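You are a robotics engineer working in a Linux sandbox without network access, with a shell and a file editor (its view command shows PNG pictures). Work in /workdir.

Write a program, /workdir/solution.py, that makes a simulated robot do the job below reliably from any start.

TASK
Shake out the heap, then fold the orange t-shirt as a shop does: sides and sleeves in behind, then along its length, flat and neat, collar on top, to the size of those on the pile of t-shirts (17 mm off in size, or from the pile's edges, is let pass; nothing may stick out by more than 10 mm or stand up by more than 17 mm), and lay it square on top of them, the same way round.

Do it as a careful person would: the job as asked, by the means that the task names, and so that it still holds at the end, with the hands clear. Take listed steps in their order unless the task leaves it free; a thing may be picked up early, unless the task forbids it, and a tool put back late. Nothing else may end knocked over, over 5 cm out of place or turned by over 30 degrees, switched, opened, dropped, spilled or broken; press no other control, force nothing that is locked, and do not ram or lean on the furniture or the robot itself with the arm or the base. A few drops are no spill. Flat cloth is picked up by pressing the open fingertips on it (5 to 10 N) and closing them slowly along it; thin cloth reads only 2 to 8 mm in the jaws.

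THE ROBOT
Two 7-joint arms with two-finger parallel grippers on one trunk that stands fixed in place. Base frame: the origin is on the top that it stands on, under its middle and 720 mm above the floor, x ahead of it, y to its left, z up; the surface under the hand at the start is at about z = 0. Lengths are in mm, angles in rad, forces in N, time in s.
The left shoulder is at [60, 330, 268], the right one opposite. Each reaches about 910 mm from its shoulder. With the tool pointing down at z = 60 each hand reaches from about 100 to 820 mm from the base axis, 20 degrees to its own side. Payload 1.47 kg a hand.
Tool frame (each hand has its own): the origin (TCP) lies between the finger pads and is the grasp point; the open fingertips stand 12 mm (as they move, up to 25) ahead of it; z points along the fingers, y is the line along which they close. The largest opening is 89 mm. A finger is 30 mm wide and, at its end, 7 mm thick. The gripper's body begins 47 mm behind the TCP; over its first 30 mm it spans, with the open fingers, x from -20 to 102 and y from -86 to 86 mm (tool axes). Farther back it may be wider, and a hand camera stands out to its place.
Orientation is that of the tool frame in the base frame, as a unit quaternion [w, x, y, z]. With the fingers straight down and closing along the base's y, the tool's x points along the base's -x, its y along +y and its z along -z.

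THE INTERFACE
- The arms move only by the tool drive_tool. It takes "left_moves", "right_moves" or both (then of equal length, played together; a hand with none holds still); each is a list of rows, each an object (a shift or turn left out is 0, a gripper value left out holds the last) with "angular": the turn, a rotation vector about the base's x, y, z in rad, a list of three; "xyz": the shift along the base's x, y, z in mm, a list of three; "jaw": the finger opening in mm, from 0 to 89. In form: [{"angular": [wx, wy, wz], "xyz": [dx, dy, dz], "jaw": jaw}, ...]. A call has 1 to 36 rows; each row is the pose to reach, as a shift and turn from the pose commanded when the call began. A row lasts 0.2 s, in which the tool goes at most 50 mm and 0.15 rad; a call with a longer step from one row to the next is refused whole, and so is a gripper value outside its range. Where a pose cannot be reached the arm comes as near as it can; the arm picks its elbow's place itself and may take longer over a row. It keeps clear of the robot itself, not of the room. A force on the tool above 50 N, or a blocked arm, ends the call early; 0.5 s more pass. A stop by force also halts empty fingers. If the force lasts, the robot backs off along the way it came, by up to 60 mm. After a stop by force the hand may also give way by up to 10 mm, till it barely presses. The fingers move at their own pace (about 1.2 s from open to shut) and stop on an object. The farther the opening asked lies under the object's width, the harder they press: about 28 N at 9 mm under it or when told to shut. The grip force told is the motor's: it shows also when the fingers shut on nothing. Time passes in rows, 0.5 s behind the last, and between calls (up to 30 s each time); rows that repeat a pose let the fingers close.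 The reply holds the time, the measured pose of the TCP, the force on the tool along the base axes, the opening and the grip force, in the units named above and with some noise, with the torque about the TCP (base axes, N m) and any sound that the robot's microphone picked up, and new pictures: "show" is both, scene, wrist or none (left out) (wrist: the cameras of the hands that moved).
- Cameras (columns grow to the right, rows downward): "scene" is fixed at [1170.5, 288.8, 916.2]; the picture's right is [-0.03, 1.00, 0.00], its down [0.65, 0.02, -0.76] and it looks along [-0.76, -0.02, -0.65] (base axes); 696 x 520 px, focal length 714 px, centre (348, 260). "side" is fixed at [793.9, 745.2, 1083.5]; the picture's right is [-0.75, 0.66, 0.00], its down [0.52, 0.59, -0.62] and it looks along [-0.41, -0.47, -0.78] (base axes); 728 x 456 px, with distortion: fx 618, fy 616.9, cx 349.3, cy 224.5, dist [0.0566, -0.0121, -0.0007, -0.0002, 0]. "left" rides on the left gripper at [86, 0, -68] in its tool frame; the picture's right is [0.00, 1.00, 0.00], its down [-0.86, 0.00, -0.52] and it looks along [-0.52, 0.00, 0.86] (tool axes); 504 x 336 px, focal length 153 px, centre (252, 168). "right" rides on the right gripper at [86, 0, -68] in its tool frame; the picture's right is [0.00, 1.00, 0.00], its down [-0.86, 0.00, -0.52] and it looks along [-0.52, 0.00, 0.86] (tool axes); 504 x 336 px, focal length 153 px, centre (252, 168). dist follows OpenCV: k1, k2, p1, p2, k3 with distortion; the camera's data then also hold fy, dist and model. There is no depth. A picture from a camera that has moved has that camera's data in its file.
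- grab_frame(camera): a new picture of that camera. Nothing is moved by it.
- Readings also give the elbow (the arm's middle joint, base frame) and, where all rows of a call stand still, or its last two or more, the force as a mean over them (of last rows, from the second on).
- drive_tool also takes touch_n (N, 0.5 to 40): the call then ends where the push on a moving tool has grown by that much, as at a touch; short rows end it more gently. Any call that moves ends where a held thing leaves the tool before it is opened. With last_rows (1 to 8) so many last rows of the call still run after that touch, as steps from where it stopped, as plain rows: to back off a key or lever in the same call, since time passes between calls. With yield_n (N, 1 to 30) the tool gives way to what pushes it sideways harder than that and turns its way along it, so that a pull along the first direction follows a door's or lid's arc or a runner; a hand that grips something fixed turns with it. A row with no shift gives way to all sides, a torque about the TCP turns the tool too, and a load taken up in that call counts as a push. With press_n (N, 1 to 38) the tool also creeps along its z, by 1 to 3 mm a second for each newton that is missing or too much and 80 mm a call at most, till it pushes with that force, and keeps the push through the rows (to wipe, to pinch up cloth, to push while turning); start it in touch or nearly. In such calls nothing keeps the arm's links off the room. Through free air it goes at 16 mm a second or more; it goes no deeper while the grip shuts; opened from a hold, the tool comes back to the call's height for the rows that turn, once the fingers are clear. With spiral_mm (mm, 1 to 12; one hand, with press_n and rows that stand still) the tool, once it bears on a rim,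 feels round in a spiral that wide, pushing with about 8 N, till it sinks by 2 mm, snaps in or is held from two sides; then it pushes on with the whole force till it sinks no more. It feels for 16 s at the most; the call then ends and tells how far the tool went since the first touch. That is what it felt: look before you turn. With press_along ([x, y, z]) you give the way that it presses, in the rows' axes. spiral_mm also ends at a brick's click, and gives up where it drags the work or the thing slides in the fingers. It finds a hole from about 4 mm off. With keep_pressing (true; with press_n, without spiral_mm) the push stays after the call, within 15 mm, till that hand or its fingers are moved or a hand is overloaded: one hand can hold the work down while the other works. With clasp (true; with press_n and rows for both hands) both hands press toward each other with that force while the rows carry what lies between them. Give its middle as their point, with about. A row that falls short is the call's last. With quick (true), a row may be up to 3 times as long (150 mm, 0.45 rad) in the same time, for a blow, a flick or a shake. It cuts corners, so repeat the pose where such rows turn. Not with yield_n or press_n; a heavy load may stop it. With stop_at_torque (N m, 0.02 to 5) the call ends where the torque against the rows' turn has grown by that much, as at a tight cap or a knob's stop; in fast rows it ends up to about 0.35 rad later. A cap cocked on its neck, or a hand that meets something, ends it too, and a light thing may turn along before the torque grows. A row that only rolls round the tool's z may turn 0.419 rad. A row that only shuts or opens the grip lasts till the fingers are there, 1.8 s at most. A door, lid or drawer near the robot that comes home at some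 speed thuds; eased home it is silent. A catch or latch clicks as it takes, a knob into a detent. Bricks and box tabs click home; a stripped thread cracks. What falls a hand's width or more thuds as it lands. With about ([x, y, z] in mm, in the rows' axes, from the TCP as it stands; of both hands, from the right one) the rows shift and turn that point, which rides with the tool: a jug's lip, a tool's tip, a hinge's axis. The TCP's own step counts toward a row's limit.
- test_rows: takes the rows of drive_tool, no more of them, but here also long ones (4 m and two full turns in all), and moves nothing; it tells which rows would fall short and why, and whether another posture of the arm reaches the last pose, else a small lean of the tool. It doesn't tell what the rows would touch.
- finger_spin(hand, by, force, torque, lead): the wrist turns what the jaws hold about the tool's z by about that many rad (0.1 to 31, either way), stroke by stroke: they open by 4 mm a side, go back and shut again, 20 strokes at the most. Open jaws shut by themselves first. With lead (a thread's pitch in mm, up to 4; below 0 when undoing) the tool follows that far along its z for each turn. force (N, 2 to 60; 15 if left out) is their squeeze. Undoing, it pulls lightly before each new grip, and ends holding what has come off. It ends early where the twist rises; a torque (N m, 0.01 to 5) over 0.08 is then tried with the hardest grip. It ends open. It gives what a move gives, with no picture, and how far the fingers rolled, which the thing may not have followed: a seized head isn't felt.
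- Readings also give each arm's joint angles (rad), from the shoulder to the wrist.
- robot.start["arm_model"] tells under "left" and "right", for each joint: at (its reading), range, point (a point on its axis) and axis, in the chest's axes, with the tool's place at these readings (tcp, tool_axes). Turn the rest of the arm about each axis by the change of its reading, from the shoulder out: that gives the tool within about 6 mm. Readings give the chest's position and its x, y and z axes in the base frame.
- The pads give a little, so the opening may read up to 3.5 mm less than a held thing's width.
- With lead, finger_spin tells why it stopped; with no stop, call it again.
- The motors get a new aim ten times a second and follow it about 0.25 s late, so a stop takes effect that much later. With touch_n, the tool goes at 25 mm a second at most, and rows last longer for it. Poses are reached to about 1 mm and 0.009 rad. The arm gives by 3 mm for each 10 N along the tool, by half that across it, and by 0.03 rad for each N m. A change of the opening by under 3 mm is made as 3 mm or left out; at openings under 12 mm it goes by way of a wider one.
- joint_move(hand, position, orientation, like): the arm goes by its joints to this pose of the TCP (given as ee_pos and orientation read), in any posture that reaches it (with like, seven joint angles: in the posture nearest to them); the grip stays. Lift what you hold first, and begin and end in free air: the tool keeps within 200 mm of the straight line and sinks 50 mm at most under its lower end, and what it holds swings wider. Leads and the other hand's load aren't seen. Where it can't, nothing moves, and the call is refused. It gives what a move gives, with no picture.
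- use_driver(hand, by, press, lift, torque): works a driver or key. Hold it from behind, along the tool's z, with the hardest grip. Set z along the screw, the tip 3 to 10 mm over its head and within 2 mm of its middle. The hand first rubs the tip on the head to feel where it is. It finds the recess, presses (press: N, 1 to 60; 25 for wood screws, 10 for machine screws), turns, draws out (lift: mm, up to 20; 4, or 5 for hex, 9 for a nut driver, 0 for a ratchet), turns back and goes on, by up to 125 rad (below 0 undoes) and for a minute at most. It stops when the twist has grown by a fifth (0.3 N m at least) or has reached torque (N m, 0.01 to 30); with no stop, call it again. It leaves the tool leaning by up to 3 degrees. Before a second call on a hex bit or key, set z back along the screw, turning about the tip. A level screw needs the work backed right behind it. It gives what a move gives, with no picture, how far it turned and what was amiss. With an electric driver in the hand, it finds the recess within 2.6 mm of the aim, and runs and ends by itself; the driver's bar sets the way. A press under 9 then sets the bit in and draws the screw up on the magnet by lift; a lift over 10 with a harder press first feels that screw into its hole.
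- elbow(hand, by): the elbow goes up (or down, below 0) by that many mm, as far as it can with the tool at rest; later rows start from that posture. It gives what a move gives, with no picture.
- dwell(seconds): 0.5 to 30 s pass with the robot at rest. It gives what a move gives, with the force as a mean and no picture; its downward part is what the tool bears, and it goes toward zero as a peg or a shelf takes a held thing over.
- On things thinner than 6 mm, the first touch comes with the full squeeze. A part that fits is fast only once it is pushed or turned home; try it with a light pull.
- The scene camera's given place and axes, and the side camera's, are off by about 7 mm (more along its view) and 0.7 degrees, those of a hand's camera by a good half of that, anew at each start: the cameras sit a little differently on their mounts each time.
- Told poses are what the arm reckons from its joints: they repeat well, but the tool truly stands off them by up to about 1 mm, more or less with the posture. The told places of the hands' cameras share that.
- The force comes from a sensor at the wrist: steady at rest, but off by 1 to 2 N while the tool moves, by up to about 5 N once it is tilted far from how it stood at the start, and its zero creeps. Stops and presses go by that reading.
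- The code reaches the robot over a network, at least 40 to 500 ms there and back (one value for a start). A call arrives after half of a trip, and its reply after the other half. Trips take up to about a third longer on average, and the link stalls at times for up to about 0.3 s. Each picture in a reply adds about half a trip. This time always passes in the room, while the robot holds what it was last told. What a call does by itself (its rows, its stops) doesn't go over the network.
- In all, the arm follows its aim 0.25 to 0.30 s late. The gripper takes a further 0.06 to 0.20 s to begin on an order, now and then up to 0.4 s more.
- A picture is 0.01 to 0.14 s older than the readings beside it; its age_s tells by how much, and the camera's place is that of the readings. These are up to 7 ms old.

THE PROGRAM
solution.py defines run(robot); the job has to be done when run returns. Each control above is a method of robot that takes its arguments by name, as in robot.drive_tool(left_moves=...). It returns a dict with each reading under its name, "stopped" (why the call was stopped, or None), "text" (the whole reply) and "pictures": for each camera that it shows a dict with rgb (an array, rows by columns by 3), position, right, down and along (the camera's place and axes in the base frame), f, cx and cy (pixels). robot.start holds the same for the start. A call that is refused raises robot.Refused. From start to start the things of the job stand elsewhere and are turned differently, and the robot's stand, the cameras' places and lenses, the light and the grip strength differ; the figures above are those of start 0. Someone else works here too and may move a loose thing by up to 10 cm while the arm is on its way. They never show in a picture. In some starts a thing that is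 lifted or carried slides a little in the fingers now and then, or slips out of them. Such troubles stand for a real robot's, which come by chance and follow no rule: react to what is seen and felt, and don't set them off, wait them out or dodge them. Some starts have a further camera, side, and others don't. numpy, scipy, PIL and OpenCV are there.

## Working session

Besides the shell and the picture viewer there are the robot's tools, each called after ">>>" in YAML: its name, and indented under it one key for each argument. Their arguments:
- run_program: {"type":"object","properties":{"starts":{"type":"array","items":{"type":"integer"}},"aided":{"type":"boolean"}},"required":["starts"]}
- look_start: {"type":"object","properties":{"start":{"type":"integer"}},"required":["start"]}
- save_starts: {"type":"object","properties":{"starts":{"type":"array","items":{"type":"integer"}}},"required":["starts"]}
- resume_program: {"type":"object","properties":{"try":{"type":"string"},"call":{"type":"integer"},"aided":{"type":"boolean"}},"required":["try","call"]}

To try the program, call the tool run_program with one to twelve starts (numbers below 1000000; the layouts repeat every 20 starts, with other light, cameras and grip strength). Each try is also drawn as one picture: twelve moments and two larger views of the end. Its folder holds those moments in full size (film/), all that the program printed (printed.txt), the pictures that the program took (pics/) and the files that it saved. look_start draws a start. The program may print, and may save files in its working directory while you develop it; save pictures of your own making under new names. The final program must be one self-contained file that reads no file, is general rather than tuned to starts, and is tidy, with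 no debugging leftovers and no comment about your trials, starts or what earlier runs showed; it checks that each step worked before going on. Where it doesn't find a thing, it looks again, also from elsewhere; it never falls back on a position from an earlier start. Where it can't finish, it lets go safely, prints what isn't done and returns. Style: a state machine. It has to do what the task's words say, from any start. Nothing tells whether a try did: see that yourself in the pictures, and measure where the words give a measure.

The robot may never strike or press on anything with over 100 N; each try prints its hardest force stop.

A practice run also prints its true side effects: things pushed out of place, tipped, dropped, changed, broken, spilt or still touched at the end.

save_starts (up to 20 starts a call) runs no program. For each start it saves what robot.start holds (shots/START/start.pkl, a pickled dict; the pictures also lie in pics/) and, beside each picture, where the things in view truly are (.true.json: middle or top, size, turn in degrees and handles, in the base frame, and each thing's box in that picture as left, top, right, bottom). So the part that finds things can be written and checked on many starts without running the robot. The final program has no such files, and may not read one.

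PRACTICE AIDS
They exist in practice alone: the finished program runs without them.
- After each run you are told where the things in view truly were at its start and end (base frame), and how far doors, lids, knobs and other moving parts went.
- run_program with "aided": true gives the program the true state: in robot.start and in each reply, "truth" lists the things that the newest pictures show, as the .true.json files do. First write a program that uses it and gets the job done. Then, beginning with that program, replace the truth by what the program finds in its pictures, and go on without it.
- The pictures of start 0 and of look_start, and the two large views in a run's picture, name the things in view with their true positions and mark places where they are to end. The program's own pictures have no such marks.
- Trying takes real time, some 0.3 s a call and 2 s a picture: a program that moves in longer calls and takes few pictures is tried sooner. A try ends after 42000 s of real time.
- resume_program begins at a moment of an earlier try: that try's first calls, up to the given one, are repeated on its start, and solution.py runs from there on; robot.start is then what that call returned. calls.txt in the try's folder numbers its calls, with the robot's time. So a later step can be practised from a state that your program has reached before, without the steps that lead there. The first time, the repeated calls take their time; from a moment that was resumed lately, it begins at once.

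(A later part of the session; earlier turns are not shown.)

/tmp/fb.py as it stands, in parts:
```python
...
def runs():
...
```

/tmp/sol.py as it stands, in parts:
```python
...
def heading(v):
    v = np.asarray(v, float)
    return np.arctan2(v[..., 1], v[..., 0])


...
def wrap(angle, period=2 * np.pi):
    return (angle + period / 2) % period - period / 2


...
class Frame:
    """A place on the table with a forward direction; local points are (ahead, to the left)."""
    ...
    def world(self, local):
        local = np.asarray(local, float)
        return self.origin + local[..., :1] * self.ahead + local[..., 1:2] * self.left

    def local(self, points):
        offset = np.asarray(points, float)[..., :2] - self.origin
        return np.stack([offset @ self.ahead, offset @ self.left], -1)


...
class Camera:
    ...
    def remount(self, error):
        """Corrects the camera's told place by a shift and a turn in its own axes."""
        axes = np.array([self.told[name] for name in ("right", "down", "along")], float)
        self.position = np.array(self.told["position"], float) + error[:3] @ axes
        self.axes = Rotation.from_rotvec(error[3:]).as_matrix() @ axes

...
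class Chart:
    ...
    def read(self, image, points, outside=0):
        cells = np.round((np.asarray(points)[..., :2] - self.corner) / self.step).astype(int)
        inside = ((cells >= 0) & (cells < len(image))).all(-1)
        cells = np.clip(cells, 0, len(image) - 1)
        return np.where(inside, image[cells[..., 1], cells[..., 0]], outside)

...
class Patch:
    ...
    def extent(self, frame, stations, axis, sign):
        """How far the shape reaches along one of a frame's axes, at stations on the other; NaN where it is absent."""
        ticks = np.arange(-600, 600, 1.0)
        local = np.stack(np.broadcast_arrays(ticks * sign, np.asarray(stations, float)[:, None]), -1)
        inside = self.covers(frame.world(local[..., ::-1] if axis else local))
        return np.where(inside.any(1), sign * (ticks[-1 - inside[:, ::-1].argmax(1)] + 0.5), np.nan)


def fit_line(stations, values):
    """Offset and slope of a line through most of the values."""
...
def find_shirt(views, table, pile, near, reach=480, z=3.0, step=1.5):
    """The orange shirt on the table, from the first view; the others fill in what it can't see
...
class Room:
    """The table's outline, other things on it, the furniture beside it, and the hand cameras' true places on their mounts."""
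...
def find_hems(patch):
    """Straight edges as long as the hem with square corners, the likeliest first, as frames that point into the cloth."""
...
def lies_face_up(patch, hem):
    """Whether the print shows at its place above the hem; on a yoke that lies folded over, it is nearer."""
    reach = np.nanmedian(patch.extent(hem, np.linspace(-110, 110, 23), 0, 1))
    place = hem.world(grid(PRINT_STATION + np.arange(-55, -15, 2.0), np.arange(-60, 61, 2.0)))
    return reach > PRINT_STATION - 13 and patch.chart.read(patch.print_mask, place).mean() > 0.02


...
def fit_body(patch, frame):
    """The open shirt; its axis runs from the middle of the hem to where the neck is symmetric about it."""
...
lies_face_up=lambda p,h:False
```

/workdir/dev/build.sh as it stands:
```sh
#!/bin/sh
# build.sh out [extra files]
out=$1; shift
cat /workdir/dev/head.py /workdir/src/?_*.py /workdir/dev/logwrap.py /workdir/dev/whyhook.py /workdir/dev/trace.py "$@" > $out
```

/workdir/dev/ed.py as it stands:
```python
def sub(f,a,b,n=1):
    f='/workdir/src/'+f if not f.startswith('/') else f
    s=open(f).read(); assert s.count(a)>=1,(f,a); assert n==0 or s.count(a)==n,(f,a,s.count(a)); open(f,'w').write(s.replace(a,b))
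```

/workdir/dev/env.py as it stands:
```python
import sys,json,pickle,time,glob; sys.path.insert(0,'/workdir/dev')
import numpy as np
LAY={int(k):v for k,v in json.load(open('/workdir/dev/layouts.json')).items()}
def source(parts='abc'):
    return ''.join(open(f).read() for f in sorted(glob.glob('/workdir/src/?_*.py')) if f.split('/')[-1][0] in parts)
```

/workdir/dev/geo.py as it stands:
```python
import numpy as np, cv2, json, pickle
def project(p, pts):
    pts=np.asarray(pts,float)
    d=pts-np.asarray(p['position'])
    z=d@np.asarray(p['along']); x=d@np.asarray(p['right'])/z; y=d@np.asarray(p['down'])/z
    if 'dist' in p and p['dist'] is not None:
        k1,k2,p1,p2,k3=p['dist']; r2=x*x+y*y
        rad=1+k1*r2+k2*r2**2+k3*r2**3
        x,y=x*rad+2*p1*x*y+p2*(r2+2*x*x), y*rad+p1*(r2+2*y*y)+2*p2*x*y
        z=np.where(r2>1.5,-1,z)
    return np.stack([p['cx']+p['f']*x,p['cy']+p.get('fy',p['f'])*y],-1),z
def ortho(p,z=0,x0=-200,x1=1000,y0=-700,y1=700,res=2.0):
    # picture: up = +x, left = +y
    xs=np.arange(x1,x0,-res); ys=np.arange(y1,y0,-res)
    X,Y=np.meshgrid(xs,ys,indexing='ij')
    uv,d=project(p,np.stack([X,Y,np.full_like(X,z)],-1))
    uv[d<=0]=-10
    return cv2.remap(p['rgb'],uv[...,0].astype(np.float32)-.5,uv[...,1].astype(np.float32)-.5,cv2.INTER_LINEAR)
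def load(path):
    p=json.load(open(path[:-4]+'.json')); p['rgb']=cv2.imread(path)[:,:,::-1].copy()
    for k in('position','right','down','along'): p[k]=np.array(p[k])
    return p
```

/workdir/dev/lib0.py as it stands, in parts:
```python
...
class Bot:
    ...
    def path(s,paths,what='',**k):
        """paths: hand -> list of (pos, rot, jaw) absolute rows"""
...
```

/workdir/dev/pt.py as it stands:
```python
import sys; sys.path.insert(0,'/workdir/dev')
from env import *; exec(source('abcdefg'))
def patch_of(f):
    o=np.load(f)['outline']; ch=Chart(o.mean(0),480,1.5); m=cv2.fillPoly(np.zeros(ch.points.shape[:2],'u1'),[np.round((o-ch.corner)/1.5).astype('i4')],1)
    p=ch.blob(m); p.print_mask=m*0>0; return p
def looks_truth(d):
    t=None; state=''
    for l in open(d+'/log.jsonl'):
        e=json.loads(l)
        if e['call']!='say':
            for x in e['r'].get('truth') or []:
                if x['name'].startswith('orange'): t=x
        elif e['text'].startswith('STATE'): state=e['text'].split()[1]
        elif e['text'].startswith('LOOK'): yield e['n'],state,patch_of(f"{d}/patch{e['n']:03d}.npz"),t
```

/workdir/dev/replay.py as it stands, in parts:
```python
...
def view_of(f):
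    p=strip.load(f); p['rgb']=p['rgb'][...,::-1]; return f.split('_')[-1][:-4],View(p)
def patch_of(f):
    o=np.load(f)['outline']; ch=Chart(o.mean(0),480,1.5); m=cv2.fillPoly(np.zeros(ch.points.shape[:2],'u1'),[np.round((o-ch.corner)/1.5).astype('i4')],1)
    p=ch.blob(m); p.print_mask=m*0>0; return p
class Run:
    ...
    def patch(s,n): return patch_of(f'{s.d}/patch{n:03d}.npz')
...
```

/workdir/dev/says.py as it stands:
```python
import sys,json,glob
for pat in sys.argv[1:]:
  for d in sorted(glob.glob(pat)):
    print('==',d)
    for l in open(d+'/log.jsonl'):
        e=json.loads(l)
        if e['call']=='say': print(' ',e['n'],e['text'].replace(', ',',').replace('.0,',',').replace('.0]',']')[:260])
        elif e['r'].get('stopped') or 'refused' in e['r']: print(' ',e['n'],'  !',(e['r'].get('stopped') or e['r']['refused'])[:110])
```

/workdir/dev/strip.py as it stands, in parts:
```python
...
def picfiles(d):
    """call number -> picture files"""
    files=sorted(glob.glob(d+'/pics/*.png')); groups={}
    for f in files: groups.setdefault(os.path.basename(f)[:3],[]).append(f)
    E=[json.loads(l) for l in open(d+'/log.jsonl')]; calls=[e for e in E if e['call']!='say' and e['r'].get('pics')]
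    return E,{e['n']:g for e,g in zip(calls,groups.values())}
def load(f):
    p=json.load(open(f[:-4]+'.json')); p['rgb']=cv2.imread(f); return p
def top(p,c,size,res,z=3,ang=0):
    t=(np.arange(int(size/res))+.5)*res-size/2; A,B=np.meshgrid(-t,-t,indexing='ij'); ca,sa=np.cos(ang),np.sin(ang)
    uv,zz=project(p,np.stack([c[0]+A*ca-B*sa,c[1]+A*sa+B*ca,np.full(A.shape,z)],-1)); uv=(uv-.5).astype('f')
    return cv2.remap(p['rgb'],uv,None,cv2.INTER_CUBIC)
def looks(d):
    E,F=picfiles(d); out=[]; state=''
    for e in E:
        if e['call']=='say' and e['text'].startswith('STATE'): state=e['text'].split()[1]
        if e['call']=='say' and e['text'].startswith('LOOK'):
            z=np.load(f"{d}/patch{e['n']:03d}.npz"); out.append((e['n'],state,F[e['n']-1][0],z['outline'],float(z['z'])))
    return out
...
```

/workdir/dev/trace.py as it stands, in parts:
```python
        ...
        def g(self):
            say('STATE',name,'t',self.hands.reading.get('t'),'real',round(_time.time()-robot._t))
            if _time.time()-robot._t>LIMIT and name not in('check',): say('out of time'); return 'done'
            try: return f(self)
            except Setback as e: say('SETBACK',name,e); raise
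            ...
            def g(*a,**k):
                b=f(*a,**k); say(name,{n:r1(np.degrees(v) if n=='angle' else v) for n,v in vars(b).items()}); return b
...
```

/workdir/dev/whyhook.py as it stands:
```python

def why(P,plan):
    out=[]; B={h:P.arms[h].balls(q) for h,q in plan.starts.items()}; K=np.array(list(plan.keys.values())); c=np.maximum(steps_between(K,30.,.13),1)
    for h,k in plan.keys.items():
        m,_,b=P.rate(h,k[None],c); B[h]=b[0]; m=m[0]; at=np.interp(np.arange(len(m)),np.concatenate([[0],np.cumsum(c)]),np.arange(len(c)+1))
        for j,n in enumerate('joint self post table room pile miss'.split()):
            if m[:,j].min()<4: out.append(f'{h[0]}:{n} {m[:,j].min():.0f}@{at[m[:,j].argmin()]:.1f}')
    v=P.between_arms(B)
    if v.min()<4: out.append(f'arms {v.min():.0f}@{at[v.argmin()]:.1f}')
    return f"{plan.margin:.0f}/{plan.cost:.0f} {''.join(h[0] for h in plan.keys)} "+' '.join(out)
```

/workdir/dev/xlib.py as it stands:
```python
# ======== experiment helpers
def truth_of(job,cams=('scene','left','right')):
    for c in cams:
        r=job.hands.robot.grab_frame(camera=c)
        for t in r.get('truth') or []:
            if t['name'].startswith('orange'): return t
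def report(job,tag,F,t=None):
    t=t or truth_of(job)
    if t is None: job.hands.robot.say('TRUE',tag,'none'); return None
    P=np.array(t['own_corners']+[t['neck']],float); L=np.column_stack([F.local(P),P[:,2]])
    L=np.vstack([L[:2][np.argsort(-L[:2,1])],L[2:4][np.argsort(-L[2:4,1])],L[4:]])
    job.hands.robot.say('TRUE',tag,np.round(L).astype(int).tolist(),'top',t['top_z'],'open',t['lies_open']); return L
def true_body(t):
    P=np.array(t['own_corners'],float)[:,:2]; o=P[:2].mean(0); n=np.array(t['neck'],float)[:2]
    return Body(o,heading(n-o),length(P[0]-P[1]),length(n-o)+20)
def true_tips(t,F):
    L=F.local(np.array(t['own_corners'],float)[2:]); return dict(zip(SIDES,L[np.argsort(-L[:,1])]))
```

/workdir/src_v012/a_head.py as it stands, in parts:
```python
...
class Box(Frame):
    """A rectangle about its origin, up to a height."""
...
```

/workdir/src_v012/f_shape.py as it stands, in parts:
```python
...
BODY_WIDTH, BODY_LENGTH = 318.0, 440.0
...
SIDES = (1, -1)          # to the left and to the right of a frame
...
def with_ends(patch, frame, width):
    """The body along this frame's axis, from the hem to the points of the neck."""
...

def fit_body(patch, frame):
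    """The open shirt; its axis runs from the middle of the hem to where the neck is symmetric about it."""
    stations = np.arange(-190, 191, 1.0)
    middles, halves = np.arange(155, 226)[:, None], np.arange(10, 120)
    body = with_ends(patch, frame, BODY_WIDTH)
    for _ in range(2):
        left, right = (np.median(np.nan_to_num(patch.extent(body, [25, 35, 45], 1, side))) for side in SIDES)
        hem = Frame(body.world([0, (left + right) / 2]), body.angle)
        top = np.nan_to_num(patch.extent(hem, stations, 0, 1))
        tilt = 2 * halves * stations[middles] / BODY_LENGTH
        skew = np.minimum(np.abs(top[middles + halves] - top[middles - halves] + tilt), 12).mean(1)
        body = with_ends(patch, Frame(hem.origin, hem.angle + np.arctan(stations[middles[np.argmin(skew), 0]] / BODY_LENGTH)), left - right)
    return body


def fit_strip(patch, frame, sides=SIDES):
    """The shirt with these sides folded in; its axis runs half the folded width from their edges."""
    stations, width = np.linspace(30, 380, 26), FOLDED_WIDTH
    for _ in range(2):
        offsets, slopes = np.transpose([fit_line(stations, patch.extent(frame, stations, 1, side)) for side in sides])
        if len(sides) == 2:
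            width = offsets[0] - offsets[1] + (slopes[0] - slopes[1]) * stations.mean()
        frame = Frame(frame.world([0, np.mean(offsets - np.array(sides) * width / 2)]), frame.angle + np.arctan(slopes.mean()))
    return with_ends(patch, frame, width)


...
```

```bash
cd /workdir; sed -n 1,200p dev/strip.py | head -40; cat > /tmp/per.py <<'EOF'
exec(open('/workdir/dev/replay.py').read())
for d in sorted(sum([glob.glob(a) for a in sys.argv[1:]],[])):
    E,F=strip.picfiles(d); V=[view_of(g[0]) for n,g in list(F.items())[1:9]]
    try:
        room=Room(V); b=[eval(e['text'][10:]) for e in E if e['call']=='say' and e['text'].startswith('square_up')][1]
    except Exception as e: print(d,e); continue
    pile=Box(np.array(b['origin']),np.radians(b['angle']),np.array(b['size']),42.)
    for n,state,f,o,z in strip.looks(d)[1:]:
        if state!='inspect': continue
        h,v=view_of(f); v.remount(room.mounts[h]); vs=[v]
        if n in F and F[n][0]!=f: h2,v2=view_of(F[n][0]); v2.remount(room.mounts[h2]); vs.append(v2)
        p=find_shirt(vs,room.table,pile,o.mean(0)); t=None
        for e in E:
            if e['call']!='say' and e['n']<=n:
                for y in e['r'].get('truth') or []:
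                    if y['name'].startswith('orange'): t=y
        P=np.array(t['own_corners'],float)[:,:2]; m=P[:2].mean(0); T=Frame(m,heading(np.array(t['neck'][:2])-m)); hand=np.sign(T.local(P[0])[1])
        H=find_hems(p); row=f"{d[5:]} {n} open {t['lies_open']} hand {hand:+.0f} print {p.print_area:.0f} hems {len(H)}"
        if H:
            row+=f" err {np.round(T.local(H[0].origin))} {np.degrees(wrap(H[0].angle-T.angle)):.0f} up {lies_face_up(p,H[0])}"
            try: B=fit_body(p,H[0]); row+=f" body {np.round(T.local(B.origin))} {420*wrap(B.angle-T.angle):.0f} w{B.width:.0f} r{B.reach:.0f}"
            except Setback as e: row+=str(e)
        print(row,flush=True)
EOF
timeout 560 python3 /tmp/per.py 'runs/012_*' 'runs/011_*'
```

```text
"""strip.py out.png size res first run... : overhead view at each LOOK"""
import sys,glob,json,os; sys.path.insert(0,'/workdir/dev')
import numpy as np,cv2
from geo import project
def picfiles(d):
    """call number -> picture files"""
    files=sorted(glob.glob(d+'/pics/*.png')); groups={}
    for f in files: groups.setdefault(os.path.basename(f)[:3],[]).append(f)
    E=[json.loads(l) for l in open(d+'/log.jsonl')]; calls=[e for e in E if e['call']!='say' and e['r'].get('pics')]
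    return E,{e['n']:g for e,g in zip(calls,groups.values())}
def load(f):
    p=json.load(open(f[:-4]+'.json')); p['rgb']=cv2.imread(f); return p
def top(p,c,size,res,z=3,ang=0):
    t=(np.arange(int(size/res))+.5)*res-size/2; A,B=np.meshgrid(-t,-t,indexing='ij'); ca,sa=np.cos(ang),np.sin(ang)
    uv,zz=project(p,np.stack([c[0]+A*ca-B*sa,c[1]+A*sa+B*ca,np.full(A.shape,z)],-1)); uv=(uv-.5).astype('f')
    return cv2.remap(p['rgb'],uv,None,cv2.INTER_CUBIC)
def looks(d):
    E,F=picfiles(d); out=[]; state=''
    for e in E:
        if e['call']=='say' and e['text'].startswith('STATE'): state=e['text'].split()[1]
        if e['call']=='say' and e['text'].startswith('LOOK'):
            z=np.load(f"{d}/patch{e['n']:03d}.npz"); out.append((e['n'],state,F[e['n']-1][0],z['outline'],float(z['z'])))
    return out
if __name__=='__main__':
    out,size,res,sel=sys.argv[1],float(sys.argv[2]),float(sys.argv[3]),eval('np.s_['+sys.argv[4]+']'); rows=[]
    for d in sys.argv[5:]:
        row=[]
        for n,state,f,o,z in looks(d)[sel]:
            c=(o.min(0)+o.max(0))/2; im=top(load(f),c,size,res,z)
            if os.environ.get('OUT'): cv2.polylines(im,[np.round(((c-o)[:,::-1]+size/2)/res).astype('i4')],True,(255,255,0),1)
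            cv2.putText(im,f"{d.split('start')[-1]}:{n} {state}",(2,12),0,.45,(255,255,255),1); row.append(im)
        if row: rows.append(row)
    if os.environ.get('COLS'):
        k=int(os.environ['COLS']); a=sum(rows,[]); rows=[a[i:i+k] for i in range(0,len(a),k)]
    w=max(map(len,rows)); cv2.imwrite(out,np.vstack([np.hstack(r+[r[0]*0]*(w-len(r))) for r in rows]))
011_start102 45 open 0.57 hand -1 print 0 hems 1 err [-7.  0.] 0 up False body [-10.  -3.] 21 w319 r262
011_start102 66 open 0.93 hand -1 print 0 hems 2 err [-1. -0.] -1 up False body [-2.  1.] -1 w317 r427
011_start102 105 open 0.94 hand -1 print 0 hems 1 err [-2. -4.] 0 up False body [-3. -5.] 4 w316 r429
011_start107 45 open 0.69 hand +1 print 1935 hems 1 err [-3.  1.] -2 up True body [-5.  3.] -24 w316 r303
011_start107 66 open 0.88 hand -1 print 0 hems 1 err [-28.   1.] -4 up False body [-30.   8.] -13 w309 r446
011_start107 104 open 0.81 hand -1 print 0 hems 1 err [-27.   2.] -1 up False body [-29.   7.] -12 w311 r412
011_start107 111 open 0.81 hand -1 print 0 hems 2 err [-30.  -1.] -2 up False body [-31.   4.] -12 w313 r412
011_start25 46 open 0.58 hand -1 print 29 hems 1 err [-7. -2.] -1 up False body [-10.  -1.] -15 w320 r256
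011_start25 66 open 0.92 hand -1 print 0 hems 1 err [-8.  4.] -1 up False body [-9. -3.] 2 w323 r435
011_start25 103 open 0.87 hand -1 print 0 hems 1 err [-5.  0.] -1 up False body [-5. -1.] 1 w318 r431
011_start25 139 open 0.85 hand -1 print 0 hems 1 err [-5.  1.] -1 up False body [-6.  1.] -29 w313 r403
011_start33 45 open 0.69 hand +1 print 1744 hems 1 err [-7. -0.] -4 up True body [-9.  2.] -47 w321 r309
011_start33 69 open 0.91 hand -1 print 0 hems 1 err [-20.  -1.] -1 up False body [-20.   4.] -3 w320 r441
011_start33 106 open 0.86 hand -1 print 0 hems 1 err [-19.  -3.] 0 up False body [-20.   5.] -16 w317 r386
011_start33 127 open 0.93 hand -1 print 0 hems 1 err [-11.  -2.] 0 up False body [-11.   1.] -2 w318 r443
011_start48 45 open 0.58 hand -1 print 81 hems 1 err [-8.  1.] -3 up False body [-10.  -0.] -20 w320 r269
011_start48 66 open 0.89 hand -1 print 0 hems 1 err [-8.  1.] -6 up False body [-7.  6.] -61 w327 r429
011_start48 103 open 0.84 hand -1 print 0 hems 1 err [-4.  6.] -6 up False body [-6.  1.] -24 w326 r407
011_start48 140 open 0.85 hand -1 print 0 hems 1 err [-0.  7.] -5 up False body [-1.  6.] -53 w327 r412
011_start49 45 open 0.57 hand -1 print 0 hems 1 err [-8. -2.] -1 up False body [-11.  -4.] 7 w320 r254
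011_start49 66 open 0.89 hand -1 print 0 hems 1 err [-5. -0.] -2 up False body [-8. -4.] 3 w321 r426
011_start49 98 open 0.91 hand -1 print 0 hems 1 err [-2. -0.] -1 up False body [-3. -4.] 1 w321 r420
011_start51 45 open 0.58 hand -1 print 99 hems 1 err [-9. -2.] -1 up False body [-12.  -4.] 7 w323 r253
011_start51 66 open 0.91 hand -1 print 0 hems 1 err [-5. -2.] -2 up False body [-4. -2.] -0 w321 r418
011_start51 102 open 0.92 hand -1 print 0 hems 1 err [-2. -2.] -1 up False body [ 0. -1.] -2 w320 r420
011_start51 139 open 0.94 hand -1 print 0 hems 1 err [3. 1.] -1 up False body [ 4. -3.] -1 w321 r415
011_start55 47 open 0.54 hand -1 print 241 hems 1 err [-6. -3.] -2 up False body [-9. -5.] 5 w322 r240
011_start55 68 open 0.92 hand -1 print 0 hems 1 err [-7.  1.] -0 up False body [-7. -4.] 4 w326 r441
011_start55 105 open 0.93 hand -1 print 0 hems 1 err [-2.  1.] -1 up False body [-3. -4.] 1 w327 r432
011_start55 142 open 0.92 hand -1 print 0 hems 1 err [-4.  1.] -1 up False body [-5. -3.] 1 w327 r430
011_start62 45 open 0.59 hand -1 print 0 hems 1 err [-10.   3.] -5 up False body [-12.   1.] -26 w319 r264
011_start62 67 open 0.24 hand +1 print 0 hems 0
011_start62 89 open 0.44 hand -1 print 0 hems 0
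011_start67 45 open 0.69 hand +1 print 1694 hems 1 err [-6. -1.] -1 up True body [-8.  4.] -18 w322 r303
011_start67 66 open 0.94 hand -1 print 0 hems 1 err [-12.   0.] -2 up False body [-12.   3.] -3 w321 r444
011_start67 104 open 0.91 hand -1 print 0 hems 1 err [-12.  -1.] -2 up False body [-12.   2.] -10 w321 r436
011_start67 111 open 0.91 hand -1 print 0 hems 1 err [-14.  -3.] -2 up False body [-14.   1.] -9 w324 r438
011_start67 114 open 0.91 hand -1 print 0 hems 1 err [-14.  -3.] -2 up False body [-14.   2.] -9 w324 r437
011_start82 45 open 0.6 hand -1 print 22 hems 1 err [-8. -2.] 1 up False body [-11.  -4.] 26 w318 r275
011_start82 67 open 0.28 hand -1 print 0 hems 0
011_start82 89 open 0.45 hand -1 print 0 hems 1 err [170. -86.] 155 up False body [194. -38.] 1145 w406 r280
011_start82 92 open 0.45 hand -1 print 0 hems 1 err [170. -85.] 154 up False body [193. -36.] 1139 w409 r280
011_start82 94 open 0.45 hand -1 print 0 hems 1 err [171. -82.] 154 up False body [194. -36.] 1140 w409 r280
011_start87 45 open 0.68 hand +1 print 1746 hems 1 err [-7. -2.] 2 up True body [-9.  1.] 2 w318 r305
011_start87 66 open 0.91 hand -1 print 0 hems 1 err [-18.  -5.] -2 up False body [-19.  -1.] -1 w315 r447
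011_start87 104 open 0.91 hand -1 print 0 hems 1 err [-17.  -5.] -0 up False body [-18.   2.] -17 w318 r407
011_start87 122 open 0.91 hand -1 print 0 hems 1 err [-15.  -6.] 1 up False body [-17.   2.] -10 w316 r412
012_start25 46 open 0.58 hand -1 print 9 hems 1 err [-9. -6.] -1 up False body [-12.  -7.] -11 w313 r258
012_start25 66 open 0.89 hand -1 print 0 hems 1 err [-3.  1.] -3 up False body [-2.  1.] 0 w326 r428
012_start26 46 open 0.59 hand -1 print 0 hems 1 err [-5. -4.] -5 up False body [-8. -3.] -55 w316 r272
012_start26 67 open 0.91 hand -1 print 0 hems 1 err [-11.   6.] -4 up False body [-12.   9.] -44 w326 r430
012_start30 46 open 0.57 hand -1 print 47 hems 1 err [-5. -5.] -1 up False body [-6. -7.] 12 w320 r244
012_start30 67 open 0.91 hand -1 print 0 hems 1 err [-4. -3.] -1 up False body [-5. -4.] 7 w318 r425
012_start33 45 open 0.67 hand +1 print 1413 hems 1 err [-19.  -6.] -0 up True body [-21.  -2.] -21 w309 r302
012_start33 66 open 0.63 hand +1 print 0 hems 0
012_start33 86 open 0.48 hand -1 print 0 hems 0
012_start33 107 open 0.46 hand -1 print 338 hems 0
012_start33 127 open 0.48 hand -1 print 547 hems 0
012_start39 44 open 0.56 hand -1 print 0 hems 1 err [-7.  1.] -3 up False body [-9.  1.] -35 w320 r255
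012_start39 65 open 0.89 hand -1 print 0 hems 1 err [-16.  -3.] -1 up False body [-17.  -2.] 2 w320 r425
012_start48 45 open 0.58 hand -1 print 106 hems 1 err [-4. -1.] -2 up False body [-6.  0.] -19 w319 r261
012_start48 67 open 0.93 hand -1 print 0 hems 1 err [-9.  7.] -1 up False body [-9.  4.] 8 w326 r430
012_start49 44 open 0.55 hand -1 print 1066 hems 1 err [-9. -1.] -3 up False body [-12.  -3.] -5 w322 r238
012_start49 66 open 0.94 hand +1 print 1766 hems 1 err [-10.   0.] 3 up True body [-10.  -8.] 6 w323 r434
012_start49 70 open 0.94 hand +1 print 1791 hems 1 err [-9. -0.] 3 up True body [-8. -9.] 5 w322 r432
012_start49 72 open 0.94 hand +1 print 1755 hems 1 err [-9.  1.] 3 up True body [ -9. -10.] 6 w321 r433
012_start49 74 open 0.94 hand +1 print 1775 hems 1 err [-9.  1.] 3 up True body [ -8. -10.] 6 w322 r433
012_start49 76 open 0.94 hand +1 print 1757 hems 1 err [-9. -0.] 3 up True body [ -9. -10.] 5 w321 r433
012_start49 78 open 0.94 hand +1 print 1732 hems 1 err [-9.  0.] 3 up True body [ -8. -10.] 6 w321 r433
012_start51 44 open 0.55 hand -1 print 677 hems 1 err [-8. -1.] -1 up False body [-10.  -3.] 8 w323 r244
012_start51 65 open 0.95 hand -1 print 0 hems 1 err [-4. -3.] 0 up False body [-5. -7.] 12 w327 r430
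012_start55 47 open 0.57 hand -1 print 344 hems 1 err [-8. -0.] -1 up False body [-9. -3.] 7 w323 r252
012_start55 68 open 0.93 hand -1 print 0 hems 1 err [-5. -0.] 2 up False body [-3. -1.] 2 w323 r430
012_start62 45 open 0.58 hand -1 print 0 hems 1 err [-7. -1.] -1 up False body [-9. -4.] 9 w323 r261
012_start62 66 open 0.93 hand -1 print 0 hems 1 err [-4.  6.] -1 up False body [-2.  6.] -4 w324 r432
012_start67 45 open 0.6 hand -1 print 0 hems 1 err [-8. -2.] 1 up False body [-10.  -5.] 28 w316 r273
012_start67 66 open 0.93 hand -1 print 0 hems 1 err [-4.  4.] -1 up False body [-3.  4.] 6 w323 r432
012_start87 45 open 0.69 hand +1 print 1588 hems 1 err [-5. -2.] -2 up True body [-5.  1.] -21 w321 r299
012_start87 66 open 0.91 hand -1 print 0 hems 1 err [-14.   2.] -2 up False body [-14.   0.] 0 w316 r448
```

```bash
cd /workdir; cat > /tmp/per2.py <<'EOF'
exec(open('/workdir/dev/replay.py').read())
ims=[]
for a in sys.argv[1:]:
    d,n0=a.split(':'); d='runs/'+d
    E,F=strip.picfiles(d)
    for n,state,f,o,z in strip.looks(d):
        if n!=int(n0): continue
        for e in E:
            if e['call']!='say' and e['n']<=n:
                for y in e['r'].get('truth') or []:
                    if y['name'].startswith('orange'): t=y
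        p=patch_of(f'{d}/patch{n:03d}.npz'); H=find_hems(p); B=fit_body(p,H[0]); c=B.world([220,0]); G=Frame(c,B.angle)
        im=strip.top(strip.load(f),c,600,1.5,3,B.angle); px=lambda q:np.round((300-G.local(q))[...,::-1]/1.5).astype('i4')
        cv2.polylines(im,[px(p.outline)],True,(255,255,0),1); cv2.polylines(im,[px(B.world([[0,0],[B.reach,0]]))],True,(255,0,0),1)
        for q in t['own_corners']+[t['neck']]: cv2.circle(im,tuple(px(np.array(q[:2],float)).tolist()),3,(0,0,0),-1)
        ims.append(im)
cv2.imwrite('view/a.png',np.hstack(ims))
EOF
python3 /tmp/per2.py 011_start48:66 012_start26:67 012_start51:65 012_start39:65; cat /tmp/mock.out; python3 dev/says.py mock/m_start51
```

```text
=== start 51
== mock/m_start51
  0 STATE survey t 0 real 0
  20 square_up {'origin': [267.8,-191.2],'angle': 16.2,'size': [218.4,176.8],'top': 0.0}
  20 square_up {'origin': [267.8,-191.3],'angle': 16.2,'size': [218.4,176.6],'top': 0.0}
  20 STATE inspect t 21.4 real 6
  23 LOOK area 21125 print 0
  23 STATE shake_out t 24.0 real 7
  23 PLAN 12/-9 lr  from [[397,116],[523,9]] to [[96,28],[434,-167]] lean/pitch [[0,0.03,0,0],[0,-0,0,-0]]
  30 JAWS [19.2,22.4]
  34   ! stopped in row 1 (right hand): the force on the tool changed by as much as was asked
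  37 RELEASE jaws [0,22.4]
  38 SETBACK shake_out the shirt slipped from the fingers
  39 STATE inspect t 51.6 real 40
  44 LOOK area 109683 print 0
  44 STATE spread t 57.0 real 42
  44 PLAN 11/33 lr  from [[282,240],[525,100]] to [[501,202],[443,-73]] lean/pitch [[0,-0,0.5,0],[0,-0.02,0.35,-0.15]]
  52 JAWS [3.2,3.2]
  56   ! stopped in row 3 (right hand): the force on the tool changed by as much as was asked
```

View /workdir/view/a.png

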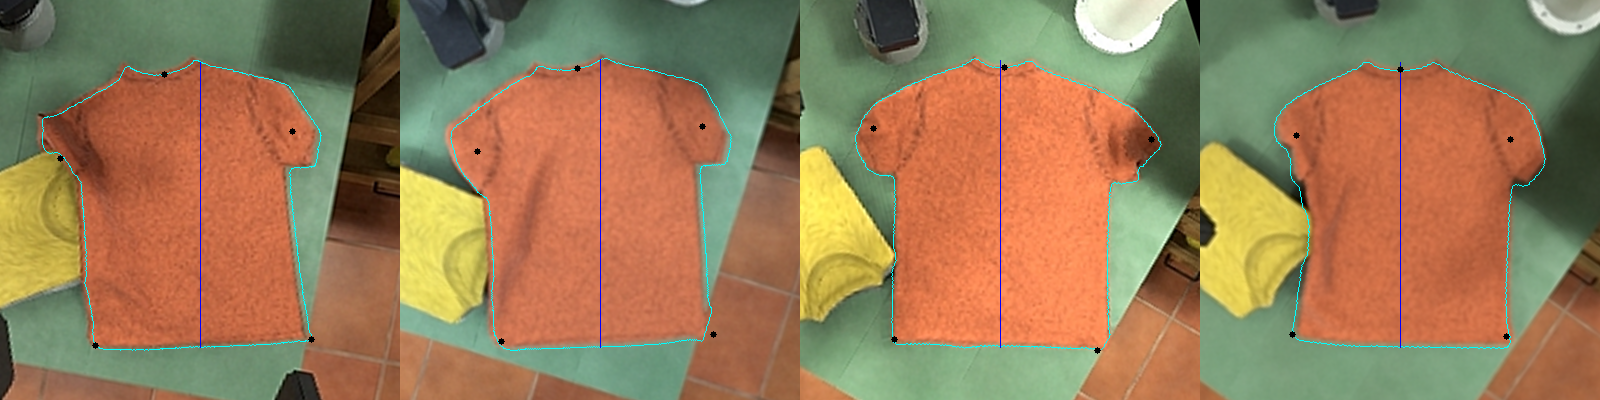

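```bash
cd /workdir; cat > /tmp/e3.py <<'EOF'
import sys; sys.path.insert(0,'/workdir/dev')
s=open('/workdir/src/f_shape.py').read()
a=s.index('def fit_body'); b=s.index('def fit_strip')
s=s[:a]+'''def neck_middle(patch, frame):
    """How far to the frame's left the outline looks most like the neck with the sloping shoulders beside it."""
    offsets, middles = np.arange(-105, 106, 3.0), np.arange(-60, 61, 3.0)
    top = np.nan_to_num(patch.extent(frame, np.arange(-165, 166, 3.0), 0, 1))
    shape = np.where(np.abs(offsets) < 50, 14 * (offsets / 50) ** 2 - 14, 0.42 * (50 - np.abs(offsets)))
    rest = np.lib.stride_tricks.sliding_window_view(top, len(offsets)) - shape
    slopes, levels = np.polyfit(offsets, rest.T, 1)
    misfit = np.abs(rest - levels[:, None] - slopes[:, None] * offsets).mean(1)
    return middles[np.argmin(misfit + 0.015 * np.abs(middles))]


def fit_body(patch, frame):
    """The open shirt; its axis runs from the middle of the hem to the middle of the neck."""
    across = np.linspace(-130, 130, 27)
    body = with_ends(patch, frame, BODY_WIDTH)
    left, right = (np.median(np.nan_to_num(patch.extent(body, [25, 35, 45], 1, side))) for side in SIDES)
    hem = Frame(body.world([0, (left + right) / 2]), body.angle - fit_line(across, patch.extent(body, across, 0, -1))[1])
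    return with_ends(patch, Frame(hem.origin, hem.angle + neck_middle(patch, hem) / BODY_LENGTH), left - right)


'''+s[b:]
open('/workdir/src/f_shape.py','w').write(s)
EOF
python3 /tmp/e3.py; python3 /tmp/fb.py | cut -c1-120;  cat /tmp/mock.out; python3 dev/says.py mock/m_start51 | tail -n +17
```

```text
011_start102 66 [ -5.   8. -12.  -2.  -5.  -2.  -5.] origin [-2.  1.] 316 427
011_start102 105 [ 4.  4. -4. -0.  4. -0.  4.] origin [-3. -5.] 320 431
011_start107 66 [-31. -31.  -7. -19. -26.  -9. -26.] origin [-28.   4.] 307 442
011_start25 66 [  3. -55. -13. -34.  -2. -23.  -2.] origin [-9. -3.] 323 435
011_start25 103 [ -1. -93. -14. -54. -10. -40. -10.] origin [-5. -2.] 318 430
011_start25 139 [ -4. -56.  -1. -28.  -9. -30.  -9.] origin [-7. -0.] 313 412
011_start33 69 [-22. -31. -13. -22.  -8. -19. -22.] origin [-21.   5.] 321 441
011_start33 106 [-12. -12. -28. -20.  -4. -20. -12.] origin [-19.   8.] 317 386
011_start33 127 [  2.  -8. -13. -11.   2.  -6.   2.] origin [-9.  1.] 318 442
011_start48 66 [ -8. -24.  -8. -16. -43. -22. -16.] origin [-7.  6.] 326 429
011_start48 140 [  2. -84. -16. -50. -37. -35. -37.] origin [-1. -4.] 326 412
011_start49 66 [  2. -12.  -9. -11. -17.  -2. -11.] origin [-9. -3.] 323 427
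011_start49 98 [ -0. -22. -12. -17.  -9. -16.  -9.] origin [-4. -2.] 323 421
011_start51 66 [  3. -32. -11. -22.  -9. -14.  -9.] origin [-5. -1.] 323 422
011_start51 102 [ -1. -44. -15. -30.  -5. -23.  -5.] origin [-2. -1.] 324 424
011_start51 139 [ -0. -19. -15. -17.  -3. -15.  -3.] origin [ 4. -2.] 325 418
011_start55 68 [  0. -55.   5. -25.  -3. -10.  -3.] origin [-6. -4.] 327 442
011_start55 105 [  1. -50.   1. -24.  -4. -13.  -4.] origin [-3. -4.] 327 432
011_start55 142 [ -0. -65.  -0. -33.  -9. -16.  -9.] origin [-3. -4.] 326 429
011_start67 66 [-13. -18. -16. -17. -15.  -8. -15.] origin [-14.   1.] 322 444
011_start67 104 [-11. -11.  -8. -10. -16.  -7. -11.] origin [-14.   3.] 321 437
011_start87 66 [-76. -37.   0. -18. -20.   1. -20.] origin [-20.  -3.] 311 437
011_start87 104 [-4. 21.  6. 13. -1. 10. -1.] origin [-19.   1.] 319 411
012_start25 66 [  2. -10.  -4.  -7. -17.  -6.  -7.] origin [-2. -1.] 324 426
012_start26 67 [ -9. -34. -21. -27. -30. -40. -27.] origin [-13.  13.] 321 430
012_start30 67 [  6. -33.  -8. -21.  -3. -18.  -3.] origin [-6. -2.] 319 429
012_start39 65 [  3. -54. -11. -33.  -6. -21.  -6.] origin [-18.  -2.] 321 427
012_start48 67 [-2. -2. -7. -4. -7. -1. -4.] origin [-7.  3.] 326 429
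012_start49 66 [  6. -33.  19.  -7.  20.  -5.   6.] origin [-11.  -8.] 323 435
012_start51 65 [ 2.  2. 14.  8.  4. 10.  4.] origin [-2. -7.] 326 430
012_start55 68 [ 4.  4. -6. -1. 15.  0.  4.] origin [-2. -1.] 323 431
012_start62 66 [ -7.  -3.  -7.  -5. -10.  -5.  -7.] origin [-3.  4.] 324 431
012_start67 66 [-11.  -2.  -8.  -5. -11.  -2. -11.] origin [-3.  3.] 324 431
012_start87 66 [-75.  -7.  -1.  -4. -18.  -1. -18.] origin [-16.   0.] 317 441
[20.2 37.2 11.7 22.1 15.4 17.2 13. ] [76. 93. 28. 54. 43. 40. 37.]
=== start 51
  52 JAWS [3.2,3.2]
  56   ! stopped in row 3 (right hand): the force on the tool changed by as much as was asked
  60 RELEASE jaws [3.2,3.2]
  61 STATE inspect t 94.7 real 144
  66 TRUE z3 [[0,159,2],[0,-159,2],[361,233,2],[360,-233,2],[424,1,2]] top 2 open 0
  66 LOOK area 144592 print 0
  66 fit_body {'origin': [496.3,58.9],'angle': 168,'width': 319,'reach': 437.0}
  66 STATE fold_sides t 100.2 real 147
  66 PLAN 13/5 rl  from [[439,-67],[117,-65]] to [[459,29],[165,160]] lean/pitch [[0,0.04,0.67,-0.1],[0,0.17,0.7,0]]
  73 JAWS [3.2,3.2]
  76 RELEASE jaws [3.2,3.2]
  77 STATE fold_sides t 120.1 real 160
  82 TRUE z5 [[17,47,10],[10,-151,27],[353,-4,10],[362,-233,2],[426,1,2]] top 27 open 0
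  82 LOOK area 108058 print 0
  82 fit_strip {'origin': [497.4,66.4],'angle': 168.2,'width': 184,'reach': 435.0}
```

```bash
cd /workdir; python3 /tmp/per2.py 011_start87:66 012_start87:66 011_start107:66 011_start33:69
```

```text
(no output)
```

View /workdir/view/a.png

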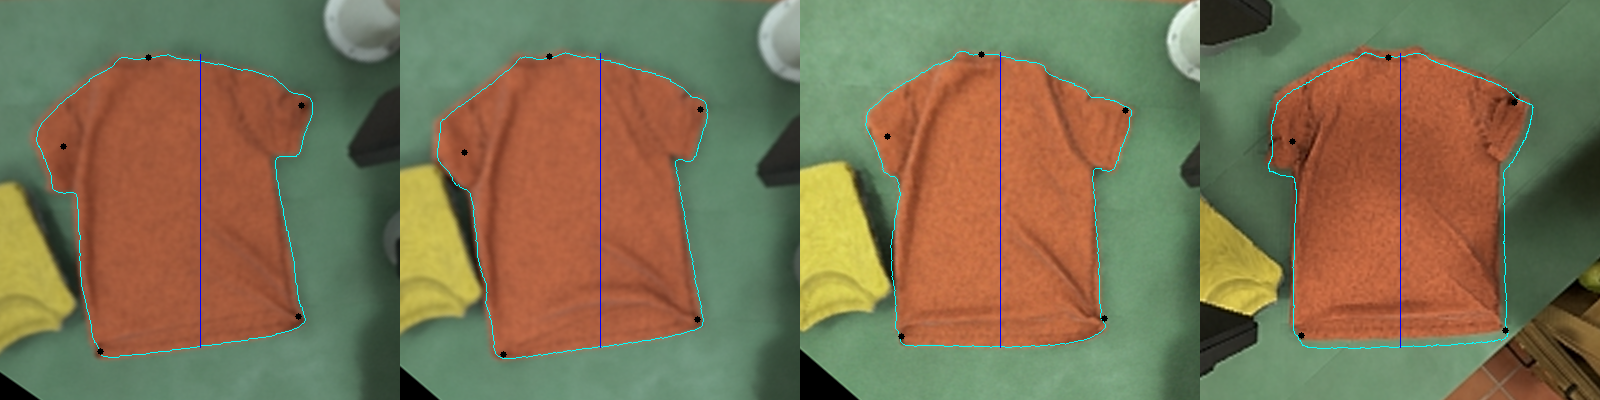

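```bash
cd /workdir; cat > /tmp/fb2.py <<'EOF'
src=open('/tmp/fb.py').read().split('out=[]')[0]; exec(src)
D=[]
for d,n,p,t,F in runs():
    P=np.array(t['own_corners'],float)[:,:2]; across=np.linspace(-130,130,27); body=with_ends(p,F,318)
    left,right=(np.median(np.nan_to_num(p.extent(body,[25,35,45],1,s))) for s in SIDES)
    hem=Frame(body.world([0,(left+right)/2]),body.angle-fit_line(across,p.extent(body,across,0,-1))[1])
    D.append((np.nan_to_num(p.extent(hem,np.arange(-240,241,3.),0,1)),hem.local(np.array(t['neck'],float))[1]))
print(np.round([x[1] for x in D]))
for W in(105,120,135,150):
  for dip in(7,14):
   for sl in(.35,.42,.5):
    for pen in(.015,.04):
      E=[]
      for top,y in D:
        off=np.arange(-W,W+1,3.); mid=np.arange(-60,61,3.); k=(240-60-W)//3; tp=top[k:len(top)-k]
        shape=np.where(abs(off)<50,dip*(off/50)**2-dip,sl*(50-abs(off))); rest=np.lib.stride_tricks.sliding_window_view(tp,len(off))-shape
        a,b=np.polyfit(off,rest.T,1); m=abs(rest-b[:,None]-a[:,None]*off).mean(1); E.append(mid[np.argmin(m+pen*abs(mid))]-y)
      E=np.array(E); print(W,dip,sl,pen,round(np.sqrt((E**2).mean()),1),np.sort(abs(E))[-4:].round())
EOF
python3 /tmp/fb2.py; cat /tmp/mock.out; python3 dev/says.py mock/m_start51 | tail -n +33
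```

```text
[  5.   1.  26.   5.  12.   7.   2.  -4.  -4.  36.  40.  20.  11.  10.
   5.   2.   7.   9.  12.  15.  15.  23.  -0.  16.  16.   4.   7.   5.
 -12.   3. -14.   5.   9.  19.]
105 7 0.35 0.015 23.8 [20. 71. 79. 83.]
105 7 0.35 0.04 8.7 [15. 22. 23. 29.]
105 7 0.42 0.015 15.9 [17. 23. 29. 79.]
105 7 0.42 0.04 8.1 [12. 19. 23. 26.]
105 7 0.5 0.015 8.1 [17. 19. 20. 26.]
105 7 0.5 0.04 7.9 [11. 19. 23. 26.]
105 14 0.35 0.015 25.8 [26. 79. 83. 86.]
105 14 0.35 0.04 16.2 [15. 22. 26. 83.]
105 14 0.42 0.015 20.9 [17. 29. 79. 83.]
105 14 0.42 0.04 8.1 [15. 19. 23. 26.]
105 14 0.5 0.015 15.5 [14. 23. 29. 79.]
105 14 0.5 0.04 7.8 [12. 19. 23. 26.]
120 7 0.35 0.015 24.6 [23. 77. 79. 83.]
120 7 0.35 0.04 14.9 [15. 23. 29. 73.]
120 7 0.42 0.015 16.4 [17. 23. 32. 79.]
120 7 0.42 0.04 9.0 [15. 22. 23. 29.]
120 7 0.5 0.015 10.2 [19. 20. 26. 35.]
120 7 0.5 0.04 8.9 [19. 23. 26. 26.]
120 14 0.35 0.015 29.2 [74. 75. 76. 83.]
120 14 0.35 0.04 19.4 [15. 29. 73. 74.]
120 14 0.42 0.015 21.3 [20. 32. 79. 83.]
120 14 0.42 0.04 8.7 [15. 22. 23. 29.]
120 14 0.5 0.015 8.1 [14. 19. 23. 26.]
120 14 0.5 0.04 7.7 [12. 19. 23. 26.]
135 7 0.35 0.015 25.1 [26. 79. 80. 83.]
135 7 0.35 0.04 16.0 [15. 26. 26. 79.]
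135 7 0.42 0.015 16.5 [20. 23. 32. 79.]
135 7 0.42 0.04 8.9 [20. 22. 23. 26.]
135 7 0.5 0.015 9.2 [17. 19. 26. 32.]
135 7 0.5 0.04 8.5 [19. 20. 26. 26.]
135 14 0.35 0.015 30.5 [75. 79. 83. 86.]
135 14 0.35 0.04 24.6 [15. 74. 79. 86.]
135 14 0.42 0.015 21.0 [20. 32. 79. 80.]
135 14 0.42 0.04 15.1 [15. 23. 26. 76.]
135 14 0.5 0.015 7.9 [14. 19. 23. 26.]
135 14 0.5 0.04 7.8 [12. 19. 23. 26.]
150 7 0.35 0.015 26.0 [62. 73. 74. 83.]
150 7 0.35 0.04 16.3 [15. 32. 38. 73.]
150 7 0.42 0.015 19.0 [17. 32. 71. 73.]
150 7 0.42 0.04 8.9 [15. 19. 23. 29.]
150 7 0.5 0.015 8.1 [17. 19. 20. 26.]
150 7 0.5 0.04 7.8 [14. 19. 20. 26.]
150 14 0.35 0.015 29.4 [73. 74. 75. 83.]
150 14 0.35 0.04 24.0 [15. 73. 74. 83.]
150 14 0.42 0.015 20.9 [23. 38. 73. 80.]
150 14 0.42 0.04 14.9 [17. 23. 26. 73.]
150 14 0.5 0.015 8.4 [19. 20. 20. 29.]
150 14 0.5 0.04 8.1 [14. 19. 23. 26.]
=== start 51
  90 JAWS [3.2,3.2]
  93 RELEASE jaws [3.2,3.2]
  94 STATE fold_sides t 147.6 real 175
  100 TRUE z5 [[0,21,6],[50,-122,2],[350,6,14],[361,-54,6],[425,7,2]] top 21 open 0
  100 LOOK area 79092 print 0
  100 fit_strip {'origin': [495.7,65.3],'angle': 168.2,'width': 181,'reach': 435.0}
  100 STATE fold_length t 155.1 real 178
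```

```bash
cd /workdir; cat > /tmp/e4.py <<'EOF'
import sys; sys.path.insert(0,'/workdir/dev')
from ed import sub
sub('f_shape.py','np.arange(-105, 106, 3.0), np.arange(-60, 61, 3.0)','np.arange(-120, 121, 3.0), np.arange(-45, 46, 3.0)')
sub('f_shape.py','0.42 * (50','0.5 * (50')
sub('f_shape.py','0.015 * np.abs(middles)','0.035 * np.abs(middles)')
EOF
python3 /tmp/e4.py; python3 /tmp/fb.py | tail -1; sleep 45; cat /tmp/mock.out; python3 dev/says.py mock/m_start51 | tail -n +40
```

```text
[ 8.6 37.  11.8 22.1 15.3 17.2 12.4] [28. 93. 29. 53. 43. 40. 37.]
=== start 51
  100 PLAN 7/4 rl  from [[458,4],[486,156]] to [[320,33],[352,184]] lean/pitch [[-0.12,0.27,0.67,0.09],[-0.08,0.03,0.64,-0.16]]
  107 JAWS [6.4,6.4]
  110 RELEASE jaws [6.4,6.4]
  111 STATE stack t 177.1 real 238
  116 square_up {'origin': [268.4,-191.8],'angle': 16.1,'size': [218,175],'top': 0.0}
  116 square_up {'origin': [268.1,-192],'angle': 16.1,'size': [217.4,174.9],'top': 0.0}
  119 TRUE z10 [[132,25,19],[125,-102,12],[114,3,10],[-7,-76,9],[176,-5,2]] top 33 open 0
  119 LOOK area 38590 print 0
  119 square_up {'origin': [423.3,94.6],'angle': 165.8,'size': [215,192.7],'top': 0.0}
  119 PLAN 6/5 lr  from [[384,178],[361,37]] to [[305,-107],[333,-248]] lean/pitch [[0.17,-0.18,-0.6,-0.19],[0.09,-0.12,-0.6,0.19]]
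```

```bash
cd /workdir; sleep 20; cat /tmp/mock.out; python3 dev/says.py mock/m_start51 | tail -n +51; dev/build.sh solution.py dev/xlib.py dev/xtra.py dev/x5.py; python3 -m pyflakes solution.py 2>/dev/null | head
```

```text
=== start 51
shake_out: the shirt slipped from the fingers
drag 250.0
Not done well: the shirt is folded, but it lies 44 mm off the pile's edges, and its size is not that of the others, and a part of it sticks out.
=== 51: t=220 active=65 real=271 worst=(16, 'right pile', 129) on pile: [ -98. -109.] [ 73. 104.] neck [12. -9.]
  129 RELEASE jaws [19.2,16]
  130 STATE check t 209.9 real 267
  135 TRUE z57 [[38,103,43],[53,-48,70],[25,-1,44],[-90,-14,44],[13,-9,55]] top 77 open 0
  135 LOOK area 26649 print 2513
  135 square_up {'origin': [268.8,-197.4],'angle': 19.5,'size': [154.4,187],'top': 0.0}
```

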